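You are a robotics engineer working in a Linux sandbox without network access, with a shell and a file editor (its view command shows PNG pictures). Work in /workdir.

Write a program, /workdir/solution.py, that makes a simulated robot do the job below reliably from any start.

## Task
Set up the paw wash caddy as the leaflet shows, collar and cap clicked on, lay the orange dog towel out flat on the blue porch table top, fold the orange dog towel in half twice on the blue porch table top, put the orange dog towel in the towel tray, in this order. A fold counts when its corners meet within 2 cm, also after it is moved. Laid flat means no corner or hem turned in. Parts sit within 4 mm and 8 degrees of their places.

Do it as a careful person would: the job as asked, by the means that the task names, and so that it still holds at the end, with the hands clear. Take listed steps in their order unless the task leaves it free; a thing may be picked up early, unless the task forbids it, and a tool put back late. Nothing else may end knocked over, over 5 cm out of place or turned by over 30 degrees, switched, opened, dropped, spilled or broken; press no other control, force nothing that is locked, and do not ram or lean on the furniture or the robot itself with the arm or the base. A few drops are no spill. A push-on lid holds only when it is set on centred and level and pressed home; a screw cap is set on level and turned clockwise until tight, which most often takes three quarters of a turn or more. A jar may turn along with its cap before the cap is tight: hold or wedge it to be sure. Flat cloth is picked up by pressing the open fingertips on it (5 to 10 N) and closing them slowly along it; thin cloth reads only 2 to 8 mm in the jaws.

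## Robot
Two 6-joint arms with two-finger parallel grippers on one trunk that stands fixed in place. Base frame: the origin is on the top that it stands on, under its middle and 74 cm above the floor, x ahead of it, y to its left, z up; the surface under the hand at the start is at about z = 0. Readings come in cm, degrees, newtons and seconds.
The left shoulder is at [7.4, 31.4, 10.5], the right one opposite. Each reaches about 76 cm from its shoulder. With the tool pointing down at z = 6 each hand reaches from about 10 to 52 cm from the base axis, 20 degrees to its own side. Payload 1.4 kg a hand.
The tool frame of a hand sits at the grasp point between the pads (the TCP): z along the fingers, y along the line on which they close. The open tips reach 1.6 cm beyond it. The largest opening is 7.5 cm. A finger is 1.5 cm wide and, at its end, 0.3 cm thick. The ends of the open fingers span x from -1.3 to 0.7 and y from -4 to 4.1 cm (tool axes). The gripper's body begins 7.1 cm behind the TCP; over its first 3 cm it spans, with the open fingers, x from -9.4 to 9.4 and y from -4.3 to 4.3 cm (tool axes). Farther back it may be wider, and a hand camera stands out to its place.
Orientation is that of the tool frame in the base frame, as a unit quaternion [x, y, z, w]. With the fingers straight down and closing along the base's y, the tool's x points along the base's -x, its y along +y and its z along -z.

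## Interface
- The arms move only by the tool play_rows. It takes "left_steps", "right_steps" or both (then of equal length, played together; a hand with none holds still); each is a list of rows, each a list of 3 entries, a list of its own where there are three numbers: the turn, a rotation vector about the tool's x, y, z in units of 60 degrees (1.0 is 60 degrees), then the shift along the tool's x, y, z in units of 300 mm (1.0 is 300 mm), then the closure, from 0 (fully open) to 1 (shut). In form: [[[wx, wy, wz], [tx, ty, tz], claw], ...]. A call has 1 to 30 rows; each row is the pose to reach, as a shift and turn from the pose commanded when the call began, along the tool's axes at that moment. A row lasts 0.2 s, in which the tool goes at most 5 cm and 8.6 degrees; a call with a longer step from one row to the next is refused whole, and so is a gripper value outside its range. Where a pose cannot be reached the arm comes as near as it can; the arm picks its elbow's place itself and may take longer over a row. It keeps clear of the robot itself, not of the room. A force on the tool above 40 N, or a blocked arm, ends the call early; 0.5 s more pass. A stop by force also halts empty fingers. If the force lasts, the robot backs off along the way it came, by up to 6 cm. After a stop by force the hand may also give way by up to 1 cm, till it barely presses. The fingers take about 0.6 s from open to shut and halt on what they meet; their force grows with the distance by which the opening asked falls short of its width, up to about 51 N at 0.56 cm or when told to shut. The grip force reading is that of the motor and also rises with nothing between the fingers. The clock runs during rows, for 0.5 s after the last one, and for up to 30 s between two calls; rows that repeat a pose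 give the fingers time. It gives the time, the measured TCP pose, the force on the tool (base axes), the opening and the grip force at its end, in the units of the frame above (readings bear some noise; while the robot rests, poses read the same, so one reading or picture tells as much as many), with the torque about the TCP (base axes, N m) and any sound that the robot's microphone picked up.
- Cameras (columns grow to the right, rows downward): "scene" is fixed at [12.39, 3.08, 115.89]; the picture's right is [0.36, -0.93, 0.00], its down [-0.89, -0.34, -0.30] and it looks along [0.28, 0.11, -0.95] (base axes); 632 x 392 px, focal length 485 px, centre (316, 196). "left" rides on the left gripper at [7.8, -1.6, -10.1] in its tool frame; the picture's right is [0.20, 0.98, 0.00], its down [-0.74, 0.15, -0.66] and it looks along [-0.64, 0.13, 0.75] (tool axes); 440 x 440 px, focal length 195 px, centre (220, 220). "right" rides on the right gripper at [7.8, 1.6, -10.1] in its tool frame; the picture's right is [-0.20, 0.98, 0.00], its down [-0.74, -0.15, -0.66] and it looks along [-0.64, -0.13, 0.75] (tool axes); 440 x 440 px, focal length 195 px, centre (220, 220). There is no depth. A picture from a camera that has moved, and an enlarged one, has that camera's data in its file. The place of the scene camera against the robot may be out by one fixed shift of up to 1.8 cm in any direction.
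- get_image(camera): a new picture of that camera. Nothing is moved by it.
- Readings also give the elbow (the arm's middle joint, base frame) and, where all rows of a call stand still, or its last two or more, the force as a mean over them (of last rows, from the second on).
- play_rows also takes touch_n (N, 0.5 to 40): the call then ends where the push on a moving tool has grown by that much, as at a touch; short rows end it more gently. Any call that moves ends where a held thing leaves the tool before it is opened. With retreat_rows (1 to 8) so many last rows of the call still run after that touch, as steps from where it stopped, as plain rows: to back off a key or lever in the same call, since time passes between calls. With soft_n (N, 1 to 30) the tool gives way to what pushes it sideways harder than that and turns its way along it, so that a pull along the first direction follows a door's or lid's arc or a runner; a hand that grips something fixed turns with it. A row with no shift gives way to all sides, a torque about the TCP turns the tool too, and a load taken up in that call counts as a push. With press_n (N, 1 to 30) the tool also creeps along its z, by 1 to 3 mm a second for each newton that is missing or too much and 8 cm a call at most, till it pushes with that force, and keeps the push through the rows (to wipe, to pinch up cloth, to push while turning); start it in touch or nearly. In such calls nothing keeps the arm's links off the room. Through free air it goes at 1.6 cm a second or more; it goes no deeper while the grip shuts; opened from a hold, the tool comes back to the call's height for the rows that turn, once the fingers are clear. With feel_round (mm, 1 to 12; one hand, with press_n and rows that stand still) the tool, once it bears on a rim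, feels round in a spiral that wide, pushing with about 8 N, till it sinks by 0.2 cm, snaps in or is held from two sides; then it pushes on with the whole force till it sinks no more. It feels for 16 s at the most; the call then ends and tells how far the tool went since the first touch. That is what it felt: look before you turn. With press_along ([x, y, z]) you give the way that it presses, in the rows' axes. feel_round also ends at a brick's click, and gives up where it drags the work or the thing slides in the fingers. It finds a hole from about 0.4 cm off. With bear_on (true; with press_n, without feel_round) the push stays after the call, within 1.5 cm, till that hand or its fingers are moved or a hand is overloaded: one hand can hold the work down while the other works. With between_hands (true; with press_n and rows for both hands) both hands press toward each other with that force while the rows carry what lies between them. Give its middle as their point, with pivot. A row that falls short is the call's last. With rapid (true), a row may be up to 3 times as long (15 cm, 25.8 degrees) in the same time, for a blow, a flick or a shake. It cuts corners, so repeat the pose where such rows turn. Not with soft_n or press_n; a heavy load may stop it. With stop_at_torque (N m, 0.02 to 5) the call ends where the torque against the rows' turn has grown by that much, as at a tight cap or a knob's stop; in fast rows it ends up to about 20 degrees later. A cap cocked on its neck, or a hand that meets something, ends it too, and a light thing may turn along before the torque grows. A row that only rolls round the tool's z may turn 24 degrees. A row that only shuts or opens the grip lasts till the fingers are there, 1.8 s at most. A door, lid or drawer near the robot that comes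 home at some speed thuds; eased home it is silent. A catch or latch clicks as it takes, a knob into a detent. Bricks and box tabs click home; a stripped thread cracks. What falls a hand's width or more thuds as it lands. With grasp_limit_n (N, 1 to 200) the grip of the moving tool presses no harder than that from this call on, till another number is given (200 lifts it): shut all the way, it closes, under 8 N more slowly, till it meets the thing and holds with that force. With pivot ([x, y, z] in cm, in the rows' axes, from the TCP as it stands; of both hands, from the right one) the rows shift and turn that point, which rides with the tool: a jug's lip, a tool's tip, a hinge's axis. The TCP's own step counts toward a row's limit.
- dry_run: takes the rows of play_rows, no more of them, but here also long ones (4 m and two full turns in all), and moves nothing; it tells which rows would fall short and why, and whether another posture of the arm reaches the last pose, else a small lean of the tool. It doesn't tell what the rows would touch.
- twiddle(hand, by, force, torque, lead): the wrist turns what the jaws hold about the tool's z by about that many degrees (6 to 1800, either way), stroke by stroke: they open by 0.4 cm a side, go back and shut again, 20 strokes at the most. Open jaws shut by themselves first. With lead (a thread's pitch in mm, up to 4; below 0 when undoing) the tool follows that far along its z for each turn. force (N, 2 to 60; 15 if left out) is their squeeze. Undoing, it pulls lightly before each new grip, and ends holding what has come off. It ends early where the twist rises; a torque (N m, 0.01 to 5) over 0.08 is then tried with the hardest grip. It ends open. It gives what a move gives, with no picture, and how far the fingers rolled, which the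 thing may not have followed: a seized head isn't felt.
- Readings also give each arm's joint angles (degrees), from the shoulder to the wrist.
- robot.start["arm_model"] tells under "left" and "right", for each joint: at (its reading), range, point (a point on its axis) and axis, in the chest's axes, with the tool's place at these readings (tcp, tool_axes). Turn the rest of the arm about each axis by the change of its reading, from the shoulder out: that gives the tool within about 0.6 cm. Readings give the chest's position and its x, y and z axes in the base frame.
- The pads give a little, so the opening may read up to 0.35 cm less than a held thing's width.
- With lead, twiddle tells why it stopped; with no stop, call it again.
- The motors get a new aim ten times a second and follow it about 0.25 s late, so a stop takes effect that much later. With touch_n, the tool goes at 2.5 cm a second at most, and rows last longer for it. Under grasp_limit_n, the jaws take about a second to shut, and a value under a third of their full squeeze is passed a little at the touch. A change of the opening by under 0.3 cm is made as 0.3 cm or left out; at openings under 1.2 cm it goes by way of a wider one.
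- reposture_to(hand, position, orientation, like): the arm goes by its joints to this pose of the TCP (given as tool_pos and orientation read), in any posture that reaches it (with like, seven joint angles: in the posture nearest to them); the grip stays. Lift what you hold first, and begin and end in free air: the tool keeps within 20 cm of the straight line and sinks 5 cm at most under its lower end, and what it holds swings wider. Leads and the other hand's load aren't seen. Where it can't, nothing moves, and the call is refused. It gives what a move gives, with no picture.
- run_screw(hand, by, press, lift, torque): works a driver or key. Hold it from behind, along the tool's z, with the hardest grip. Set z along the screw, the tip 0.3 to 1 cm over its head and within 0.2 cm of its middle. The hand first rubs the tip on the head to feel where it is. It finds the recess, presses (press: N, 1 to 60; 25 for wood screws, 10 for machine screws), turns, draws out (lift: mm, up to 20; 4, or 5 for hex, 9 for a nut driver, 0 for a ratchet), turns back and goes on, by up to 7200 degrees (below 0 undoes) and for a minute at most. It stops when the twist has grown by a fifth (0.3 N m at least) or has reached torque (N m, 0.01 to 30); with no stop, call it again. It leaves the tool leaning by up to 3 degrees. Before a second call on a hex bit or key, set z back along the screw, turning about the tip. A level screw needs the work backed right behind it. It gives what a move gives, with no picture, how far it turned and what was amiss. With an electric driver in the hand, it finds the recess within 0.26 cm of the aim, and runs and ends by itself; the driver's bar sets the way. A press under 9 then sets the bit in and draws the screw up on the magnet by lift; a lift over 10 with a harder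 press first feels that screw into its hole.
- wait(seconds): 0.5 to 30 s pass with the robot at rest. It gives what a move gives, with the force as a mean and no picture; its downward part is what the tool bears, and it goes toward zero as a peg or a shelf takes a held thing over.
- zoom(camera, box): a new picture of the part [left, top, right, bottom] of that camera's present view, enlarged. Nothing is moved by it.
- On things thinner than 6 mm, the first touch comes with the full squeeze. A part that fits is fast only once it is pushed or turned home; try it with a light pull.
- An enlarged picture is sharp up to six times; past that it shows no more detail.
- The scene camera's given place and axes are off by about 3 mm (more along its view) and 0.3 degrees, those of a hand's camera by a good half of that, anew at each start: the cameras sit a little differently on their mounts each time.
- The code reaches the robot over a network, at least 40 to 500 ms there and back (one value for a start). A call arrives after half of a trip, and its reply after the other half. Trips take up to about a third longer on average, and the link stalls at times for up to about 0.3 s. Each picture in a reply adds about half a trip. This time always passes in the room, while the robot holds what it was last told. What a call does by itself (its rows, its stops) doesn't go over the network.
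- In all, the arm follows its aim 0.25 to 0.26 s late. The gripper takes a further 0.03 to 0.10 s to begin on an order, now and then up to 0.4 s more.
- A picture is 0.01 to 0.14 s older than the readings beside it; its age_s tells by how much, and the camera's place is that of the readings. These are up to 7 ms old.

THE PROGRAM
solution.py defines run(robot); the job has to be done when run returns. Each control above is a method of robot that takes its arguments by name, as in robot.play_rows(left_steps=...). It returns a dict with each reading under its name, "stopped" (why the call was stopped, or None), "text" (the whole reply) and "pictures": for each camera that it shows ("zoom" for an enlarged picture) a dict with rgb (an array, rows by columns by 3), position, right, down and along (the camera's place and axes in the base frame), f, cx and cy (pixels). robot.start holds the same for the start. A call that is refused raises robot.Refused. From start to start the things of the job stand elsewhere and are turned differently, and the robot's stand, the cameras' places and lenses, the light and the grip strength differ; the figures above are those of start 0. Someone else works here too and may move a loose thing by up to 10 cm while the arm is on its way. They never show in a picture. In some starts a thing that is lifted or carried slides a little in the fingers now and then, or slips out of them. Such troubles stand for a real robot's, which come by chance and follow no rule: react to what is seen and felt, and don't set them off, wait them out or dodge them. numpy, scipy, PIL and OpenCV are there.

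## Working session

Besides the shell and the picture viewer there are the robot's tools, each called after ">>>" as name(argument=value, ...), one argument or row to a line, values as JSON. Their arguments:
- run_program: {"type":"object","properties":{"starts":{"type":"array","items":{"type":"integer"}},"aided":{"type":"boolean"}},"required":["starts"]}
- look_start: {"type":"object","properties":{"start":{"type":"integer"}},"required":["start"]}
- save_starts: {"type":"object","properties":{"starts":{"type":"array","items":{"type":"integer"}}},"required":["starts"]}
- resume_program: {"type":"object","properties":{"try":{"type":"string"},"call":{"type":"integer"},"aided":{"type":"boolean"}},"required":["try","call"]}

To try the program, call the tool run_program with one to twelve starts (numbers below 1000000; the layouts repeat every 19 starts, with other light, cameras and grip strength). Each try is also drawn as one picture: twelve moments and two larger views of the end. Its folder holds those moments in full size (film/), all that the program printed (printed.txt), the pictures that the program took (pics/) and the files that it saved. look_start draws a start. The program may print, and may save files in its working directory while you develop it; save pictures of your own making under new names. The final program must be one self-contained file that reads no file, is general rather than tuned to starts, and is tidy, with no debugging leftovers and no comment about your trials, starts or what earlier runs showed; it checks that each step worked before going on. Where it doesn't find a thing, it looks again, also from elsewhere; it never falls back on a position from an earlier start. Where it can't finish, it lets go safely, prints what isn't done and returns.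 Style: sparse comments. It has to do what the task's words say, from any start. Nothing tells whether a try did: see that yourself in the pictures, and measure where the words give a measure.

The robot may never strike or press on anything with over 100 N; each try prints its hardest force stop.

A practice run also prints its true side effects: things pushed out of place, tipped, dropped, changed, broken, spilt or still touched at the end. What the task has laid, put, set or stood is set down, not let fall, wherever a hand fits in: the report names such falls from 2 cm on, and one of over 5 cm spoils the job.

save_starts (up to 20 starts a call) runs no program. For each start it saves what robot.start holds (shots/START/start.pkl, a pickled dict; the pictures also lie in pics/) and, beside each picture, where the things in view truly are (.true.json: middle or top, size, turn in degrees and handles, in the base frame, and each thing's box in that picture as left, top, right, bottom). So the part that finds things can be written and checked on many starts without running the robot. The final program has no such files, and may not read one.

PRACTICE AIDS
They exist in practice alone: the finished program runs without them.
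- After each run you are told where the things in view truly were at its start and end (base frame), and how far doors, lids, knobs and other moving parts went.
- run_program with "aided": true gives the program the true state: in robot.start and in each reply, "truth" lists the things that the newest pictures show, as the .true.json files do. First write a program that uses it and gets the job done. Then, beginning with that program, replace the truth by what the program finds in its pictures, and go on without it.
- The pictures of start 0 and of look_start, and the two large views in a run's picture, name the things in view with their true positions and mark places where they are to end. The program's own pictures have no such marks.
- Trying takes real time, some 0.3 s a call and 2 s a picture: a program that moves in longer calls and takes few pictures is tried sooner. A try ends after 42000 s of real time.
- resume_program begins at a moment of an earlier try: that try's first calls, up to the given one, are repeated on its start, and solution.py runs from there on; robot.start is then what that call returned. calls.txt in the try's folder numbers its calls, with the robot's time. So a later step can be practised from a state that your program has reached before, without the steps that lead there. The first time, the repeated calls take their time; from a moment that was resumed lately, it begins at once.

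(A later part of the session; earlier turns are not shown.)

```bash
cd /workdir && cat src/e_parts.py src/f_find.py
```

```text
class Part:
    """A turned part. profile: (radius, height, colour up to the next point), from the foot's rim to the axis."""

    def __init__(self, name, profile, grip, rims=()):
        self.name, self.grip, self.rims = name, grip, rims
        self.r, self.z = (np.array([p[k] for p in profile], float) for k in (0, 1))
        self.colours = [p[2] for p in profile[:-1]]
        self.radius, self.height = self.r.max(), self.z.max()
        self.normal = unit(np.stack([np.diff(self.z), -np.diff(self.r)], 1))
        self.width = 2 * self.radius_at(grip)
        self.skin = self.spread()

    def radius_at(self, z):
        return np.interp(z, self.z + 1e-4 * np.arange(len(self.z)), self.r, left=0, right=0)

    def balls(self, T):
        """Balls that roughly fill the part at pose T."""
        size = min(self.radius, self.height / 2)
        levels = np.linspace(0.6 * size, self.height - 0.6 * size, int(self.height / size) + 1)
        c, r = [(0, 0, z) for z in levels], [min(size, self.radius_at(z)) for z in levels]
        if self.radius > size:
            c, r = c + list(ring(self.radius - size + 0.2, size, 10)[0]), r + [size] * 10
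        return apply(T, c), np.array(r) + 0.15

    def covers(self, T, eye, X, slack=0.0):
        """Which of the points X the part hides from the eye."""
        back = inv(T)
        X, eye = apply(back, X), apply(back, eye)
        way = unit(eye - X)
        nearest = ((self.height / 2 * UP - X) * way).sum(1)
        t = nearest[:, None] + np.linspace(-1, 1, 50) * (self.height / 2 + self.radius)
        Y = X[:, None] + way[:, None] * t[..., None]
        solid = (Y[..., 2] > -slack) & (Y[..., 2] < self.height + slack)
        reach = self.radius_at(np.clip(Y[..., 2], 0.01, self.height - 0.05)) + slack
        return (solid & (np.hypot(Y[..., 0], Y[..., 1]) < reach) & (t > 0.05)).any(1)

    def outline(self, eye):
        """Points of its edges as seen from `eye` (own axes), with their tangents and outward ways."""
        far, side = np.hypot(eye[0], eye[1]) + 1e-6, np.arctan2(eye[1], eye[0])
        P, tangent, outward = [], [], []
        normals = np.vstack([[0, -1], self.normal])
        for k, (r, z) in enumerate(zip(self.r[:-1], self.z[:-1])):
            a, b = normals[k], normals[k + 1]
            p, n = ring(r, z, int(20 + 16 * r))
            face = [((n * m[0] + m[1] * UP) * (eye - p)).sum(1) > 0 for m in (a, b)]
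            if a[0] * b[1] - a[1] * b[0] > 1e-3:
                on = face[0] != face[1]
                mid = unit(a + b)
                P, tangent, outward = P + [p[on]], tangent + [np.cross(UP, n[on])], outward + [n[on] * mid[0] + mid[1] * UP]
            length = np.hypot(self.r[k + 1] - r, self.z[k + 1] - z)
            cos = (r - b[1] * (eye[2] - z) / b[0]) / far if b[0] > 0.05 else 2
            if abs(cos) < 1 and length > 0.4:
                t = (np.arange(int(length / 0.25)) + 0.5)[:, None] / int(length / 0.25)
                for angle in side + np.arccos(cos) * vec(1, -1):
                    n = toward(np.degrees(angle))
                    lo, hi = n * r + z * UP, n * self.r[k + 1] + self.z[k + 1] * UP
                    P, tangent = P + [lo + t * (hi - lo)], tangent + [np.tile(unit(hi - lo), (len(t), 1))]
                    outward = outward + [np.tile(n * b[0] + b[1] * UP, (len(t), 1))]
        P, tangent, outward = np.vstack(P), np.vstack(tangent), np.vstack(outward)
        seen = ~self.covers(np.eye(4), eye, P + 0.06 * outward)
        P, tangent, outward = P[seen], tangent[seen], outward[seen]
        for r, z in self.rims:
            p, n = ring(r, z, int(20 + 16 * r))
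            on = ((eye - p) * n).sum(1) > (0 if r < self.radius_at(z - 0.02) - 0.05 else 0.3 * far)
            on &= eye[2] > z + 1 or r > self.radius_at(z - 0.02) - 0.05
            P, tangent, outward = np.vstack([P, p[on]]), np.vstack([tangent, np.cross(UP, n[on])]), np.vstack([outward, n[on]])
        return P, tangent, outward

    def spread(self):
        """Points spread over its surface, with normals, areas and colours."""
        out = []
        for k, colour in enumerate(self.colours):
            length = np.hypot(self.r[k + 1] - self.r[k], self.z[k + 1] - self.z[k])
            rows = int(length / 1.3) + 1
            for t in (np.arange(rows) + 0.5) / rows if colour else ():
                r, z = (v[k] + t * (v[k + 1] - v[k]) for v in (self.r, self.z))
                for p, n in zip(*ring(r, z, 10)):
                    out.append((p, n * self.normal[k, 0] + self.normal[k, 1] * UP, r * length / rows, colour))
        return [np.array(column) for column in zip(*out)]


PARTS = {part.name: part for part in (
    Part('washer', [(2.8, 0, 'teal'), (2.8, 6.8, None), (2.63, 6.85, 'teal'), (2.63, 8.2, 'teal'),
                    (2.33, 8.2, None), (0, 8.2, None)], 5.6, [(2.33, 8.2)]),
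    Part('liner', [(2.2, 0, 'lime'), (2.2, 8.9, 'lime'), (1.8, 8.9, None), (0, 8.9, None)], 8.3),
    Part('collar', [(3.0, 0, 'white'), (3.0, 2.5, 'white'), (2.8, 2.7, 'white'), (1.7, 2.7, None),
                    (0, 2.7, None)], 2.05, [(1.7, 2.7)]),
    Part('soap', [(1.9, 0, 'amber'), (1.9, 2.7, 'label'), (1.9, 6.7, 'amber'), (1.9, 8.05, 'amber'),
                  (1.75, 8.2, 'amber'), (1.4, 8.2, 'white'), (1.4, 9.85, 'white'), (1.27, 10, 'white'),
                  (0, 10, None)], 6.6),
    Part('brush', [(1.6, 0, 'bristle'), (1.6, 1.8, 'wood'), (1.6, 3.1, 'wood'), (0.85, 4.0, 'wood'),
                   (1.2, 5.2, 'wood'), (1.2, 6.6, 'wood'), (0.9, 7, 'wood'), (0, 7, None)], 5.8),
    Part('balm', [(1.3, 0, 'pink'), (1.3, 2.5, 'label'), (1.3, 4.8, 'pink'), (1.3, 5.7, 'pink'), (1.18, 5.8, None),
                  (0.97, 5.8, 'wax'), (0.97, 7.3, 'wax'), (0.8, 7.5, 'wax'), (0, 7.5, None)], 4.9),
    Part('cap', [(1.3, 0, 'pink'), (1.3, 1.95, 'pink'), (1.17, 2.1, 'pink'), (0, 2.1, None)], 2.0))}


def tones(rgb, blur=0.8):
    """Two logarithmic colour ratios and the brightness."""
    L = np.log(blurred(rgb, blur) + 12)
    return np.dstack([L[..., 0] - L[..., 1], L[..., 2] - L[..., 1], L.mean(2)])


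def fit_part(view, part, T, spread, mask, slack=0.6, squash=0.0):
    """Fits a part's edges from its rough pose T. spread: how far it may shift along its own axes (cm), tilt
    about its grip point (degrees) and be squashed along its y (percent). mask tests for hidden points.
    Gives the pose, the share of edge that matched and the squash."""
    x, prior = np.zeros(6), np.diag(1 / np.maximum(spread, 1e-3) ** 2)
    img, centre = tones(view.rgb, 1.0) * np.float32([1, 1, 0.3]), upright(part.grip * UP)

    def moved(x):
        return T @ centre @ twist(x * DEG6 * [1, 1, 1, 1, 1, 0]) @ inv(centre)

    def shaped(x):
        return moved(x) @ np.diag([1, 1 - (squash + x[5]) / 100, 1, 1])

    def residual(x):
        return ((view.project(apply(shaped(x), P)) - found) * n).sum(1) / max(0.5, 0.2 * pixels)

    for reach in (slack, 0.5 * slack, 0.2, 0.12):
        now = shaped(x)
        P, tangent, outward = part.outline(apply(np.linalg.inv(now), view.eye))
        W = apply(now, P)
        keep = view.inside(view.project(W), 4) & ~mask(view, W)
        if keep.sum() < 12:
            return T, 0.0, squash
        P, W, R = P[keep], W[keep], now[:3, :3]
        u, n = edge_normals(view, W, tangent[keep] @ R.T, outward[keep] @ R.T)
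        pixels = reach * view.f / np.linalg.norm(W.mean(0) - view.eye)
        found, power = search_edges(img, u, n, max(2.0, pixels), lambda a, b: np.linalg.norm(a - b, axis=2))
        x, _ = fit_steps(residual, x, np.clip(power / 0.1, 0, 1) / 6, prior)
    return moved(x), ((np.abs(residual(x)) < 2.5) & (power > 0.04)).mean(), squash + x[5]
# Hue (degrees), its spread, least saturation and the range of brightness, all against the table top.
COLOURS = {'teal': (176, 16, 0.42, -2.4, 0.2), 'lime': (253, 14, 0.5, -2.0, 0.5), 'pink': (18, 14, 0.42, -1.9, 0.3),
           'amber': (300, 13, 0.42, -1.4, 0.4), 'wood': (312, 12, 0.38, -2.4, -0.3), 'wax': (293, 18, 0.18, -0.7, 0.7),
           'towel': (331, 10, 0.6, -2.8, 0.2)}
TABLE_TINT = vec(-0.17, 0.14)


def tints(rgb, blur=0.7):
    L = np.log(blurred(rgb, blur) + 4)
    return np.dstack([L[..., 0] - L[..., 1], L[..., 2] - L[..., 1], L.mean(2)])


def table_tone(view, blockers):
    """The tints of the bare table top in this view."""
    X = np.array([(x, y, 0) for x in range(24, 58) for y in range(-22, 68)], float)
    uv = view.project(X)
    t = sample(tints(view.rgb), uv[view.inside(uv) & ~hidden(view, X, blockers)])
    t = t[(np.abs(t[:, :2] - TABLE_TINT).max(1) < 0.3) & (t[:, 2] > np.median(t[:, 2]) - 0.15)]
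    if len(t) < 20:
        raise Failed('the table top is not in view')
    return np.median(t[t[:, 1] - t[:, 0] >= np.percentile(t[:, 1] - t[:, 0], 30)], 0)


def ramp(v, lo, hi):
    return np.clip((v - lo) / (hi - lo), 0, 1)


def colour_maps(rgb, table, names=None):
    """How well each pixel fits each colour, from 0 to 1."""
    t = tints(rgb) - np.float32(np.r_[table[:2] - TABLE_TINT, table[2]])
    a, b, light = t[..., 0], t[..., 1], t[..., 2]
    hue, strength = np.degrees(np.arctan2(b, a)), np.hypot(a, b)
    maps = {name: np.exp(-(wrap(hue - h) / (1.3 * spread)) ** 4) * ramp(strength, 0.6 * least, least)
            * ramp(light, lo - 0.3, lo) * ramp(light, hi + 0.3, hi)
            for name, (h, spread, least, lo, hi) in COLOURS.items() if names is None or name in names}
    if 'wood' in maps:
        maps['wood'] *= 1 - 0.8 * cv2.dilate(cv2.erode(maps['towel'], np.ones((3, 3))), np.ones((5, 5)))
    pale = ramp(np.hypot(a - 0.03, b + 0.04), 0.24, 0.14) * ramp(b - a, 0.2, 0.08)
    maps['white'] = pale * ramp(light, -1.3, -0.9)
    maps['label'] = ramp(np.hypot(a - 0.1, b + 0.13), 0.35, 0.2) * ramp(light, -1.4, -1.0)
    if 'wax' in maps:
        maps['wax'] = np.maximum(maps['wax'], ramp(light, -0.1, 0.1) * ramp(b, 0.0, -0.05) * ramp(strength, 0.4, 0.3))
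    maps['red'] = ramp(a, 0.18, 0.46) * ramp(b, 0.15, 0.0)
    maps['bristle'] = ramp(np.hypot(a - 0.05, b + 0.15), 0.35, 0.2) * ramp(light, -0.1, -0.4) * ramp(light, -2.2, -1.8)
    return {name: m.astype(np.float32) for name, m in maps.items()}


def silhouette(view, part, T, grow=0.0):
    """Convex outline of a part in the picture."""
    P = np.vstack([ring(r + grow, z + grow * np.sign(z - 1), 14)[0] for r, z in zip(part.r[:-1], part.z[:-1])])
    return cv2.convexHull(np.clip(view.project(apply(T, P)), -3000, 3000).astype(np.int32))


class Evidence:
    """The colours of a view, and which of its pixels are free of the robot and of what is known."""

    def __init__(self, view, table, blockers):
        self.view, self.maps = view, colour_maps(view.rgb, table)
        self.free = np.ones(view.rgb.shape[:2], np.float32)
        depth = (blockers[0] - view.eye) @ view.T[:3, 2]
        for uv, far, r in zip(view.project(blockers[0]), depth, blockers[1]):
            if far > r + 0.5 and np.abs(uv).max() < 3000:
                cv2.circle(self.free, (int(uv[0]), int(uv[1])), int(view.f * r / far + 1), 0, -1)
        self.free[[0, -1]], self.free[:, [0, -1]] = 0, 0

    def explain(self, part, T):
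        if (T[:3, 3] - self.view.eye) @ self.view.T[:3, 2] > 4:
            cv2.fillConvexPoly(self.free, silhouette(self.view, part, T, 0.25), 0)

    def rate(self, part, R, spots):
        """For the part, turned by R, at each of these spots: how well it fits, and how much of it shows."""
        view = self.view
        P, N, area, colours = part.skin
        W = spots[:, None] + P @ R.T
        way = unit(view.eye - W)
        uv = view.project(W)
        shown = area * np.clip((way * (N @ R.T)).sum(2) - 0.15, 0, 1) * ((W - view.eye) @ view.T[:3, 2] > 3)
        weight = shown * sample(self.free, uv)
        fits, counts = 0, 0
        for colour in set(colours):
            on = colours == colour
            m = np.maximum(self.maps[colour], 0.8 * self.maps[colours[0]]) if colour == 'label' else self.maps[colour]
            total = weight[:, on].sum(1) + 1e-9
            fits, counts = fits + (sample(m, uv[:, on]) * weight[:, on]).sum(1) / total ** 0.5, counts + total ** 0.5
        # Just outside of it, its colours should end.
        axis, middle = R[:, 2], spots + R[:, 2] * part.height / 2
        sight = unit(view.eye - middle)
        across = unit(np.cross(sight, axis) + 1e-6)
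        ahead = np.cross(across, sight)
        flat = np.cross(across, axis)
        halo = [middle + t * part.height * axis + s * (part.radius + 0.7) * across for t in (-0.35, 0, 0.35) for s in (1, -1)]
        halo += [middle + s * (part.height / 2 * axis + 0.7 * ahead + k * flat * part.radius_at(part.height / 2 * (1 + 0.95 * s)))
                 + d * 0.6 * part.radius * across for s in (1, -1) for d in (-1, 0, 1)
                 for k in [np.sign((sight * axis).sum(1))[:, None] * (1 - 0.2 * abs(d))]]
        uv = view.project(np.stack(halo, 1))
        own = np.max([self.maps[c] for c in set(colours) - {'label', 'bristle'}], 0)
        spill = sample(own * self.free, uv).mean(1)
        return fits / counts - 0.9 * spill, weight.sum(1) / (shown.sum(1) + 1e-9)


def rate_all(evidence, part, R, spots):
    """Scores of the part at these spots over all the views, and how much was seen of it."""
    rated = np.array([e.rate(part, R, spots) for e in evidence])
    seen = rated[:, 1] ** 2
    return (rated[:, 0] * seen).sum(0) / (seen.sum(0) + 0.15), seen.sum(0)


def grid(xs, ys, step, z=0.0):
    X, Y = np.meshgrid(np.arange(xs[0], xs[1] + 1e-6, step), np.arange(ys[0], ys[1] + 1e-6, step))
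    return np.stack([X.ravel(), Y.ravel(), np.full(X.size, z)], 1)


def search_standing(evidence, part, spots):
    """Where among these spots the part stands, and the score of that."""
    likely = np.zeros(len(spots), bool)
    for e in evidence:
        own = np.max([e.maps[c] for c in set(part.skin[3]) - {'label', 'bristle'}], 0)
        likely |= sample(cv2.dilate(own * e.free, np.ones((5, 5))), e.view.project(spots + (part.height - 0.3) * UP + [0.8 * part.r[-2], 0, 0])) > 0.3
    if not likely.any():
        return spots[0], 0.0
    spot = spots[likely][rate_all(evidence, part, np.eye(3), spots[likely])[0].argmax()]
    near = spot + grid((-0.9, 0.9), (-0.9, 0.9), 0.15)
    score = rate_all(evidence, part, np.eye(3), near)[0]
    return near[score > score.max() - 0.04].mean(0), score.max()


def carve(evidence, colour, xs, ys, top):
    """Posts (x, y, radius, height) wherever all views show this colour."""
    ground = grid(xs, ys, 1.5)
    height = np.zeros(len(ground))
    for z in np.arange(0.5, top, 1.0):
        seen = vetoes = 0
        for e in evidence:
            uv = e.view.project(ground + z * UP)
            free = (sample(e.free, uv) > 0.9) & ((ground + z * UP - e.view.eye) @ e.view.T[:3, 2] > 3)
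            shows = sample(cv2.morphologyEx(e.maps[colour], cv2.MORPH_CLOSE, np.ones((9, 9))), uv) > 0.3
            seen, vetoes = seen + (free & shows), vetoes + (free & ~shows)
        height[(seen > 0) & (vetoes == 0) & ((height > 0) | (z < 3))] = z + 0.5
    return np.c_[ground[:, :2], np.full(len(ground), 0.7), height][height > 0]
```

```bash
cd /workdir && ls && wc -l src/*.py
```

```text
pics
queue.txt
runs
shots
solution.py
src
start0
tools
v
   132 src/a_geom.py
   264 src/b_arm.py
    59 src/c_edges.py
   166 src/d_caddy.py
   154 src/dbg.py
   132 src/e_parts.py
   139 src/f_find.py
   145 src/g_towel.py
   248 src/m_job.py
   406 src/n_fit.py
   180 src/p_cloth.py
   187 src/q_spread.py
   212 src/r_fold.py
    17 src/s_run.py
  2441 total
```

```bash
cd /workdir && cat src/a_geom.py src/b_arm.py
```

```text
"""Sets up the paw wash caddy, then spreads and folds the dog towel and puts it in its tray."""
import copy
import itertools

import cv2
import numpy as np
from scipy import ndimage
from scipy.optimize import least_squares
from scipy.spatial.transform import Rotation

UP = np.array([0.0, 0.0, 1.0])


class Failed(Exception):
    pass


def vec(*v):
    return np.array(v, float)


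def unit(v):
    return v / (np.linalg.norm(v, axis=-1, keepdims=True) + 1e-12)


def turn(w):
    """Rotation matrix of a rotation vector (radians)."""
    return cv2.Rodrigues(np.asarray(w, float))[0]


def turn_of(R):
    return Rotation.from_matrix(R).as_rotvec()


def frame(p, R):
    T = np.eye(4)
    T[:3, :3], T[:3, 3] = R, p
    return T


def upright(p):
    return frame(p, np.eye(3))


def twist(x):
    return frame(x[:3], turn(x[3:6]))


def inv(T):
    return frame(-T[:3, :3].T @ T[:3, 3], T[:3, :3].T)


def apply(T, X):
    return np.asarray(X, float) @ T[:3, :3].T + T[:3, 3]


def shifted(T, d):
    return frame(T[:3, 3] + d, T[:3, :3])


def blend(A, B, t):
    R = turn(t * turn_of(B[:3, :3] @ A[:3, :3].T)) @ A[:3, :3]
    return frame(A[:3, 3] + t * (B[:3, 3] - A[:3, 3]), R)


def gap(A, B):
    """Distance (cm) and angle (degrees) between two poses."""
    return np.linalg.norm(A[:3, 3] - B[:3, 3]), np.degrees(np.linalg.norm(turn_of(A[:3, :3].T @ B[:3, :3])))


def heading(v):
    return np.degrees(np.arctan2(v[1], v[0]))


def toward(deg):
    return vec(np.cos(np.radians(deg)), np.sin(np.radians(deg)), 0)


def wrap(deg, period=360):
    return (deg + period / 2) % period - period / 2


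def hand_pose(p, yaw, pitch, roll=0.0):
    """Fingers down, leaning by pitch toward the heading yaw, then rolled about themselves."""
    y, t, r = np.radians([yaw, pitch, roll])
    return frame(p, turn([0, 0, y]) @ turn([0, -t, 0]) @ np.diag([-1.0, 1, -1]) @ turn([0, 0, r]))


class View:
    """A picture with its camera; T maps camera axes (right, down, along) to the room."""

    def __init__(self, rgb, T, f, c):
        self.rgb, self.T, self.f, self.c = rgb, T, f, np.asarray(c, float)

    @classmethod
    def of(cls, pic):
        R = Rotation.from_matrix(np.array([pic['right'], pic['down'], pic['along']], float).T).as_matrix()
        return cls(np.asarray(pic['rgb']), frame(pic['position'], R), pic['f'], (pic['cx'] - 0.5, pic['cy'] - 0.5))

    def at(self, T):
        return View(self.rgb, T, self.f, self.c)

    @property
    def eye(self):
        return self.T[:3, 3]

    def project(self, X):
        d = (np.asarray(X, float) - self.eye) @ self.T[:3, :3]
        return self.c + self.f * d[..., :2] / np.maximum(d[..., 2:], 0.1)

    def ray(self, uv):
        d = (np.asarray(uv, float) - self.c) / self.f
        return np.concatenate([d, np.ones_like(d[..., :1])], -1) @ self.T[:3, :3].T

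    def on_plane(self, uv, z):
        d = self.ray(uv)
        return self.eye + d * ((z - self.eye[2]) / np.minimum(d[..., 2:], -1e-3))

    def inside(self, uv, margin=1.0):
        h, w = self.rgb.shape[:2]
        return ((uv[..., 0] > margin) & (uv[..., 0] < w - 1 - margin)
                & (uv[..., 1] > margin) & (uv[..., 1] < h - 1 - margin))


def sample(img, uv):
    """Bilinear look-up of img at an array of (column, row) points."""
    flat = np.asarray(uv, np.float32).reshape(-1, 2)
    n = len(flat)
    grid = np.zeros((n // 1000 + 1, 1000, 2), np.float32)
    grid.reshape(-1, 2)[:n] = np.clip(flat, -1e4, 1e4)
    out = cv2.remap(img, grid, None, cv2.INTER_LINEAR, borderMode=cv2.BORDER_REPLICATE)
    return out.reshape((-1,) + img.shape[2:])[:n].reshape(np.shape(uv)[:-1] + img.shape[2:])
JOINTS = [0, 1, 3, 4, 5, 6]
DRAG = vec(0.18, 1.0, 0.7, 0.7, 0.5, 0.45)
STIFFNESS = np.radians([80, 80, 80, 10, 10, 10])
RUN_UP = vec(0.5, 0.9, 0.9, 1.0, 0.9, 1.0)
OPEN = 7.5
DEG6 = vec(1, 1, 1, *np.radians([1, 1, 1]))


class Arm:
    """Kinematics and state of one arm. `errors` holds base shift, joint offsets and camera shift."""

    def __init__(self, side, start):
        self.side = side
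        self.out = 1 if side == 'left' else -1
        m = start['arm_model'][side]
        chest = np.array(start['chest position'], float)
        self.zero = np.array(m['at'], float)[JOINTS]
        self.range = np.array(m['range'], float)[JOINTS]
        self.points = np.array(m['point'], float)[JOINTS] + chest
        self.axes = unit(np.array(m['axis'], float)[JOINTS])
        self.tool = frame(m['tcp'] + chest, Rotation.from_matrix(np.array(m['tool_axes']).T).as_matrix())
        self.base = self.points[0] * [1, 1, 0]
        self.errors = np.zeros(18)
        self.claw = 0.0
        self.lag = np.array([-DRAG, DRAG])
        self.update(start)
        self.aim = self.q.copy()
        self.synced = False
        self.mount = inv(self.read) @ View.of(start['pictures'][side]).T

    def update(self, reply):
        s = self.side
        self.read = frame(reply[s + '_tool_pos'], Rotation.from_quat(reply[s + '_orientation']).as_matrix())
        rounded = np.array(reply[s + '_joint angles'], float)[JOINTS]
        exact = self.solve(self.read, rounded)
        self.q = rounded if exact is None else (rounded + exact) / 2
        self.force = np.array(reply[s + '_contact_force'], float)
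        self.opening = reply[s + '_opening']

    def chain(self, q):
        R, t, points, axes = np.eye(3), np.zeros(3), [], []
        for point, axis, a in zip(self.points, self.axes, np.radians(q - self.zero)):
            points.append(R @ point + t)
            axes.append(R @ axis)
            Q = turn(axis * a)
            R, t = R @ Q, R @ (point - Q @ point) + t
        return frame(t, R) @ self.tool, np.array(points), np.array(axes)

    def solve(self, T, q):
        q = np.array(q, float)
        for _ in range(20):
            now, points, axes = self.chain(q)
            e = np.r_[T[:3, 3] - now[:3, 3], 20 * turn_of(T[:3, :3] @ now[:3, :3].T)]
            if np.abs(e).max() < 2e-3:
                return q
            J = np.vstack([np.cross(axes, now[:3, 3] - points).T, 20 * axes.T])
            step = np.linalg.solve(J.T @ J + 0.05 * np.eye(6), J.T @ e)
            q += np.degrees(step * min(1, 0.5 / np.abs(step).max()))
        return None

    def stand(self, errors):
        return frame(self.base, np.eye(3)) @ twist(errors[:6] * DEG6) @ frame(-self.base, np.eye(3))

    def pose(self, q=None, errors=None):
        """Where the tool truly is at these readings."""
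        errors = self.errors if errors is None else errors
        return self.stand(errors) @ self.chain((self.q if q is None else q) + errors[6:12])[0]

    def lens(self, errors=None):
        return self.mount @ twist((self.errors if errors is None else errors)[12:] * DEG6)

    def camera(self, q=None, errors=None):
        return self.pose(q, errors) @ self.lens(errors)

    def ik(self, T, near=None, margin=3.5):
        """Readings at which the tool truly has this pose, or None."""
        if near is None:
            bearing = heading(T[:3, 3] - self.base)
            near = vec(self.axes[0, 2] * bearing, 30, 85, 45, 90, 0)
            for roll in (0, 70, -70):
                q = self.ik(T, near + [0, 0, 0, 0, 0, roll], margin)
                if q is not None:
                    return q
            return None
        q = self.solve(inv(self.stand(self.errors)) @ T, near + self.errors[6:12])
        if q is None:
            return None
        q -= self.errors[6:12]
        return q if (q > self.range[:, 0] + margin).all() and (q < self.range[:, 1] - margin).all() else None

    def trail(self, way):
        """How far each joint stays behind its aim when it moves this way (1 or -1)."""
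        return np.where(way > 0, self.lag[1], self.lag[0])

    def learn(self, way):
        """Takes the present lag as that of the joints that have just come this way (0: unknown)."""
        lag = np.clip(self.aim - self.q, -2.5 * DRAG - 0.3, 2.5 * DRAG + 0.3)
        change = np.where(way == 0, 0, lag - self.trail(way))
        self.lag = self.lag + change * np.where([way < 0, way > 0], 1.0, 0.5)
        middle = self.lag.mean(0)
        half = np.clip((self.lag[1] - self.lag[0]) / 2, 0.6 * DRAG, 1.6 * DRAG)
        middle = np.where(way == 0, middle, lag - way * half)
        self.lag = np.array([middle - half, middle + half])

    def jacobian(self, q, point):
        """Shift (cm) and turn (degrees) of a point of the room that rides with the tool, per degree."""
        _, points, axes = self.chain(q + self.errors[6:12])
        stand = self.stand(self.errors)
        axes = axes @ stand[:3, :3].T
        return np.vstack([np.radians(1) * np.cross(axes, point - apply(stand, points)).T, axes.T])

    def strain(self, q, point, force):
        """How far the aim has to lie beyond q for the tool to exert this force at that point."""
        return self.jacobian(q, point)[:3].T @ force / np.radians(100) / STIFFNESS

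    def bearing(self, p):
        return heading(p - self.base)

    def links(self, q=None):
        """Balls (centres, radii) that wrap the arm up to the wrist."""
        P = apply(self.stand(self.errors), self.chain((self.q if q is None else q) + self.errors[6:12])[1])
        P[0, 2] = 0
        balls = [(a + t * (b - a), r) for a, b, r in zip(P[:-1], P[1:], (5, 5, 6, 4.5, 4.5))
                 for t in np.linspace(0, 1, int(np.linalg.norm(b - a) / 3) + 2)]
        return np.array([c for c, _ in balls]), np.array([r for _, r in balls], float)


def hand_shape(opening):
    """Balls (centres in tool axes, radii) that wrap the fingers and the gripper's body."""
    balls = []
    for z in np.arange(1.2, -6.1, -0.8):
        thick = np.interp(-z, [-1.6, 5.5], [0.2, 1.15])
        heel = np.interp(-z, [-1.6, 2.5, 4, 5.2], [-1.1, -5, -6.5, -9.4])
        for x in np.linspace(0.5 - thick, heel + thick, int((0.5 - heel) / 1.2) + 2):
            balls += [(x, s * (opening / 2 + thick), z, thick + 0.15) for s in (1, -1)]
    balls += [(x, y, -7.4, 1.4) for x in np.linspace(-8.2, -0.6, 5) for y in np.linspace(-4, 4, 5)]
    balls += [(-4.4, 0, z, 3.3) for z in (-10, -13, -16)]
    balls = np.array(balls)
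    return balls[:, :3], balls[:, 3]


def hand_balls(arm, opening):
    centres, radii = hand_shape(opening)
    eye = arm.mount[:3, 3] - 1.1 * arm.mount[:3, 2]
    rod = [eye + t * (vec(-2, 0, -12) - eye) for t in (0, 0.25, 0.45, 0.65, 0.85)]
    return np.vstack([centres, rod]), np.r_[radii, 1.9, 1, 1, 1, 1]


class Body:
    """Both arms, moved through rows that are worked out in joint angles."""

    def __init__(self, robot):
        self.robot = robot
        self.left, self.right = Arm('left', robot.start), Arm('right', robot.start)
        self.arms = (self.left, self.right)
        self.heard = ''

    def call(self, name, **args):
        try:
            reply = getattr(self.robot, name)(**args)
        except self.robot.Refused as why:
            raise Failed(f'{name} was refused: {why}')
        for arm in self.arms:
            if arm.side + '_tool_pos' in reply:
                arm.update(reply)
        self.heard += str(reply.get('heard', ''))
        dbg_call(self, name, args, reply)  #DBG
        return reply

    def sync(self, arm):
        """After a stop the commanded pose is unknown: command one outright."""
        aim = np.clip(arm.aim, arm.range[:, 0] + 2, arm.range[:, 1] - 2)
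        T = arm.chain(aim)[0]
        try:
            self.call('reposture_to', hand=arm.side, position=T[:3, 3].tolist(),
                      orientation=Rotation.from_matrix(T[:3, :3]).as_quat().tolist(),
                      like=np.insert(arm.q, 2, 0).tolist())
        except Failed as why:
            dbg('no sync', why)  #DBG
            return
        arm.aim, arm.synced = aim, True

    def play(self, paths, claws=None, **options):
        """paths: {arm: joint angles, one set a row}. Returns the last reply; ends at a stop."""
        n = max(len(p) for p in paths.values())
        claws = {arm: np.atleast_1d((claws or {}).get(arm, arm.claw)) for arm in paths}
        for first in range(0, n, 30):
            args = dict(options)
            for arm, path in paths.items():
                part, shut = ([rows[min(k, len(rows) - 1)] for k in range(first, min(n, first + 30))]
                              for rows in (path, claws[arm]))
                back = inv(arm.chain(arm.aim)[0])
                steps = [back @ arm.chain(q)[0] for q in part]
                args[arm.side + '_steps'] = [[(np.degrees(turn_of(D[:3, :3])) / 60).tolist(),
                                              (D[:3, 3] / 30).tolist(), float(c)] for D, c in zip(steps, shut)]
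                arm.aim, arm.claw = np.array(part[-1]), shut[-1]
            reply = self.call('play_rows', **args)
            short = any('out of reach' in key for key in reply)
            if reply['stopped'] or short or 'press_n' in options:
                for arm in paths:
                    arm.aim, arm.synced = arm.q.copy(), False
                reply['stopped'] = reply['stopped'] or (short and 'out of reach') or None
                break
        return reply

    @staticmethod
    def split(arm, stops, speed):
        """Rows through these joint angles, at most `speed` cm each."""
        rows, last = [], arm.aim
        for q in stops:
            far, angle = gap(arm.chain(last)[0], arm.chain(q)[0])
            swing = np.abs(q - last).max()
            n = int(max(far / speed, angle / min(6.0, 3 * speed), swing / min(5.0, 3 * speed))) + 1
            rows += [last + (q - last) * k / n for k in range(1, n + 1)]
            last = q
        return rows

    @staticmethod
    def line(arm, poses, step=2.0, begin=None):
        """Joint angles along straight lines through true poses."""
        q = arm.q if begin is None else begin
        last, out = arm.pose(q), []
        for T in poses:
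            far, angle = gap(last, T)
            n = int(max(far / step, angle / 6)) + 1
            for k in range(1, n + 1):
                q = arm.ik(blend(last, T, k / n), q, margin=2.5 if k == n else 0.5)
                if q is None:
                    raise Failed(f'the {arm.side} hand cannot reach {np.round(T[:3, 3])}')
                out.append(q)
            last = T
        return out

    @staticmethod
    def lead(arm, path):
        """Adds to a path what each joint needs to overcome its friction."""
        out, last, ahead = [], arm.q, np.clip(arm.aim - arm.q, *arm.lag)
        for q in path:
            ahead = np.clip(ahead + 12 * DRAG * (q - last), *arm.lag)
            out.append(np.clip(q + ahead, arm.range[:, 0] + 1.2, arm.range[:, 1] - 1.2))
            last = q
        return out

    def follow(self, arm, path, speed=3.0, claw=None, **options):
        rows = self.split(arm, self.lead(arm, path), speed)
        return self.play({arm: rows}, None if claw is None else {arm: claw}, **options)

    def move(self, arm, *poses, speed=3.0, claw=None, **options):
        return self.follow(arm, self.line(arm, poses, 0.8 * speed), speed, claw, **options)

    def arrive(self, arm, T, away):
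        """Backs off toward `away` and comes to T in one run of every joint, so that their lag repeats."""
        back, goal = self.line(arm, [shifted(T, away), T], 99)[-2:]
        way = np.where(goal >= back, 1, -1)
        back = goal - way * np.maximum(np.abs(goal - back), RUN_UP)
        aims = [back + arm.trail(np.where(way * (back - arm.q) < 0, -way, way)), back + arm.trail(way), goal + arm.trail(way)]
        rows = self.split(arm, aims[:1], 1.5) + aims[:1] + [aims[1] + t * (aims[2] - aims[1]) for t in (0.25, 0.5, 0.75, 1, 1, 1)]
        reply = self.play({arm: rows})
        if not reply['stopped']:
            arm.learn(way)
        return reply

    def grip(self, arm, width, rows=3, **options):
        return self.play({arm: [arm.aim] * rows}, {arm: float(np.clip(1 - width / OPEN, 0, 1))}, **options)
```

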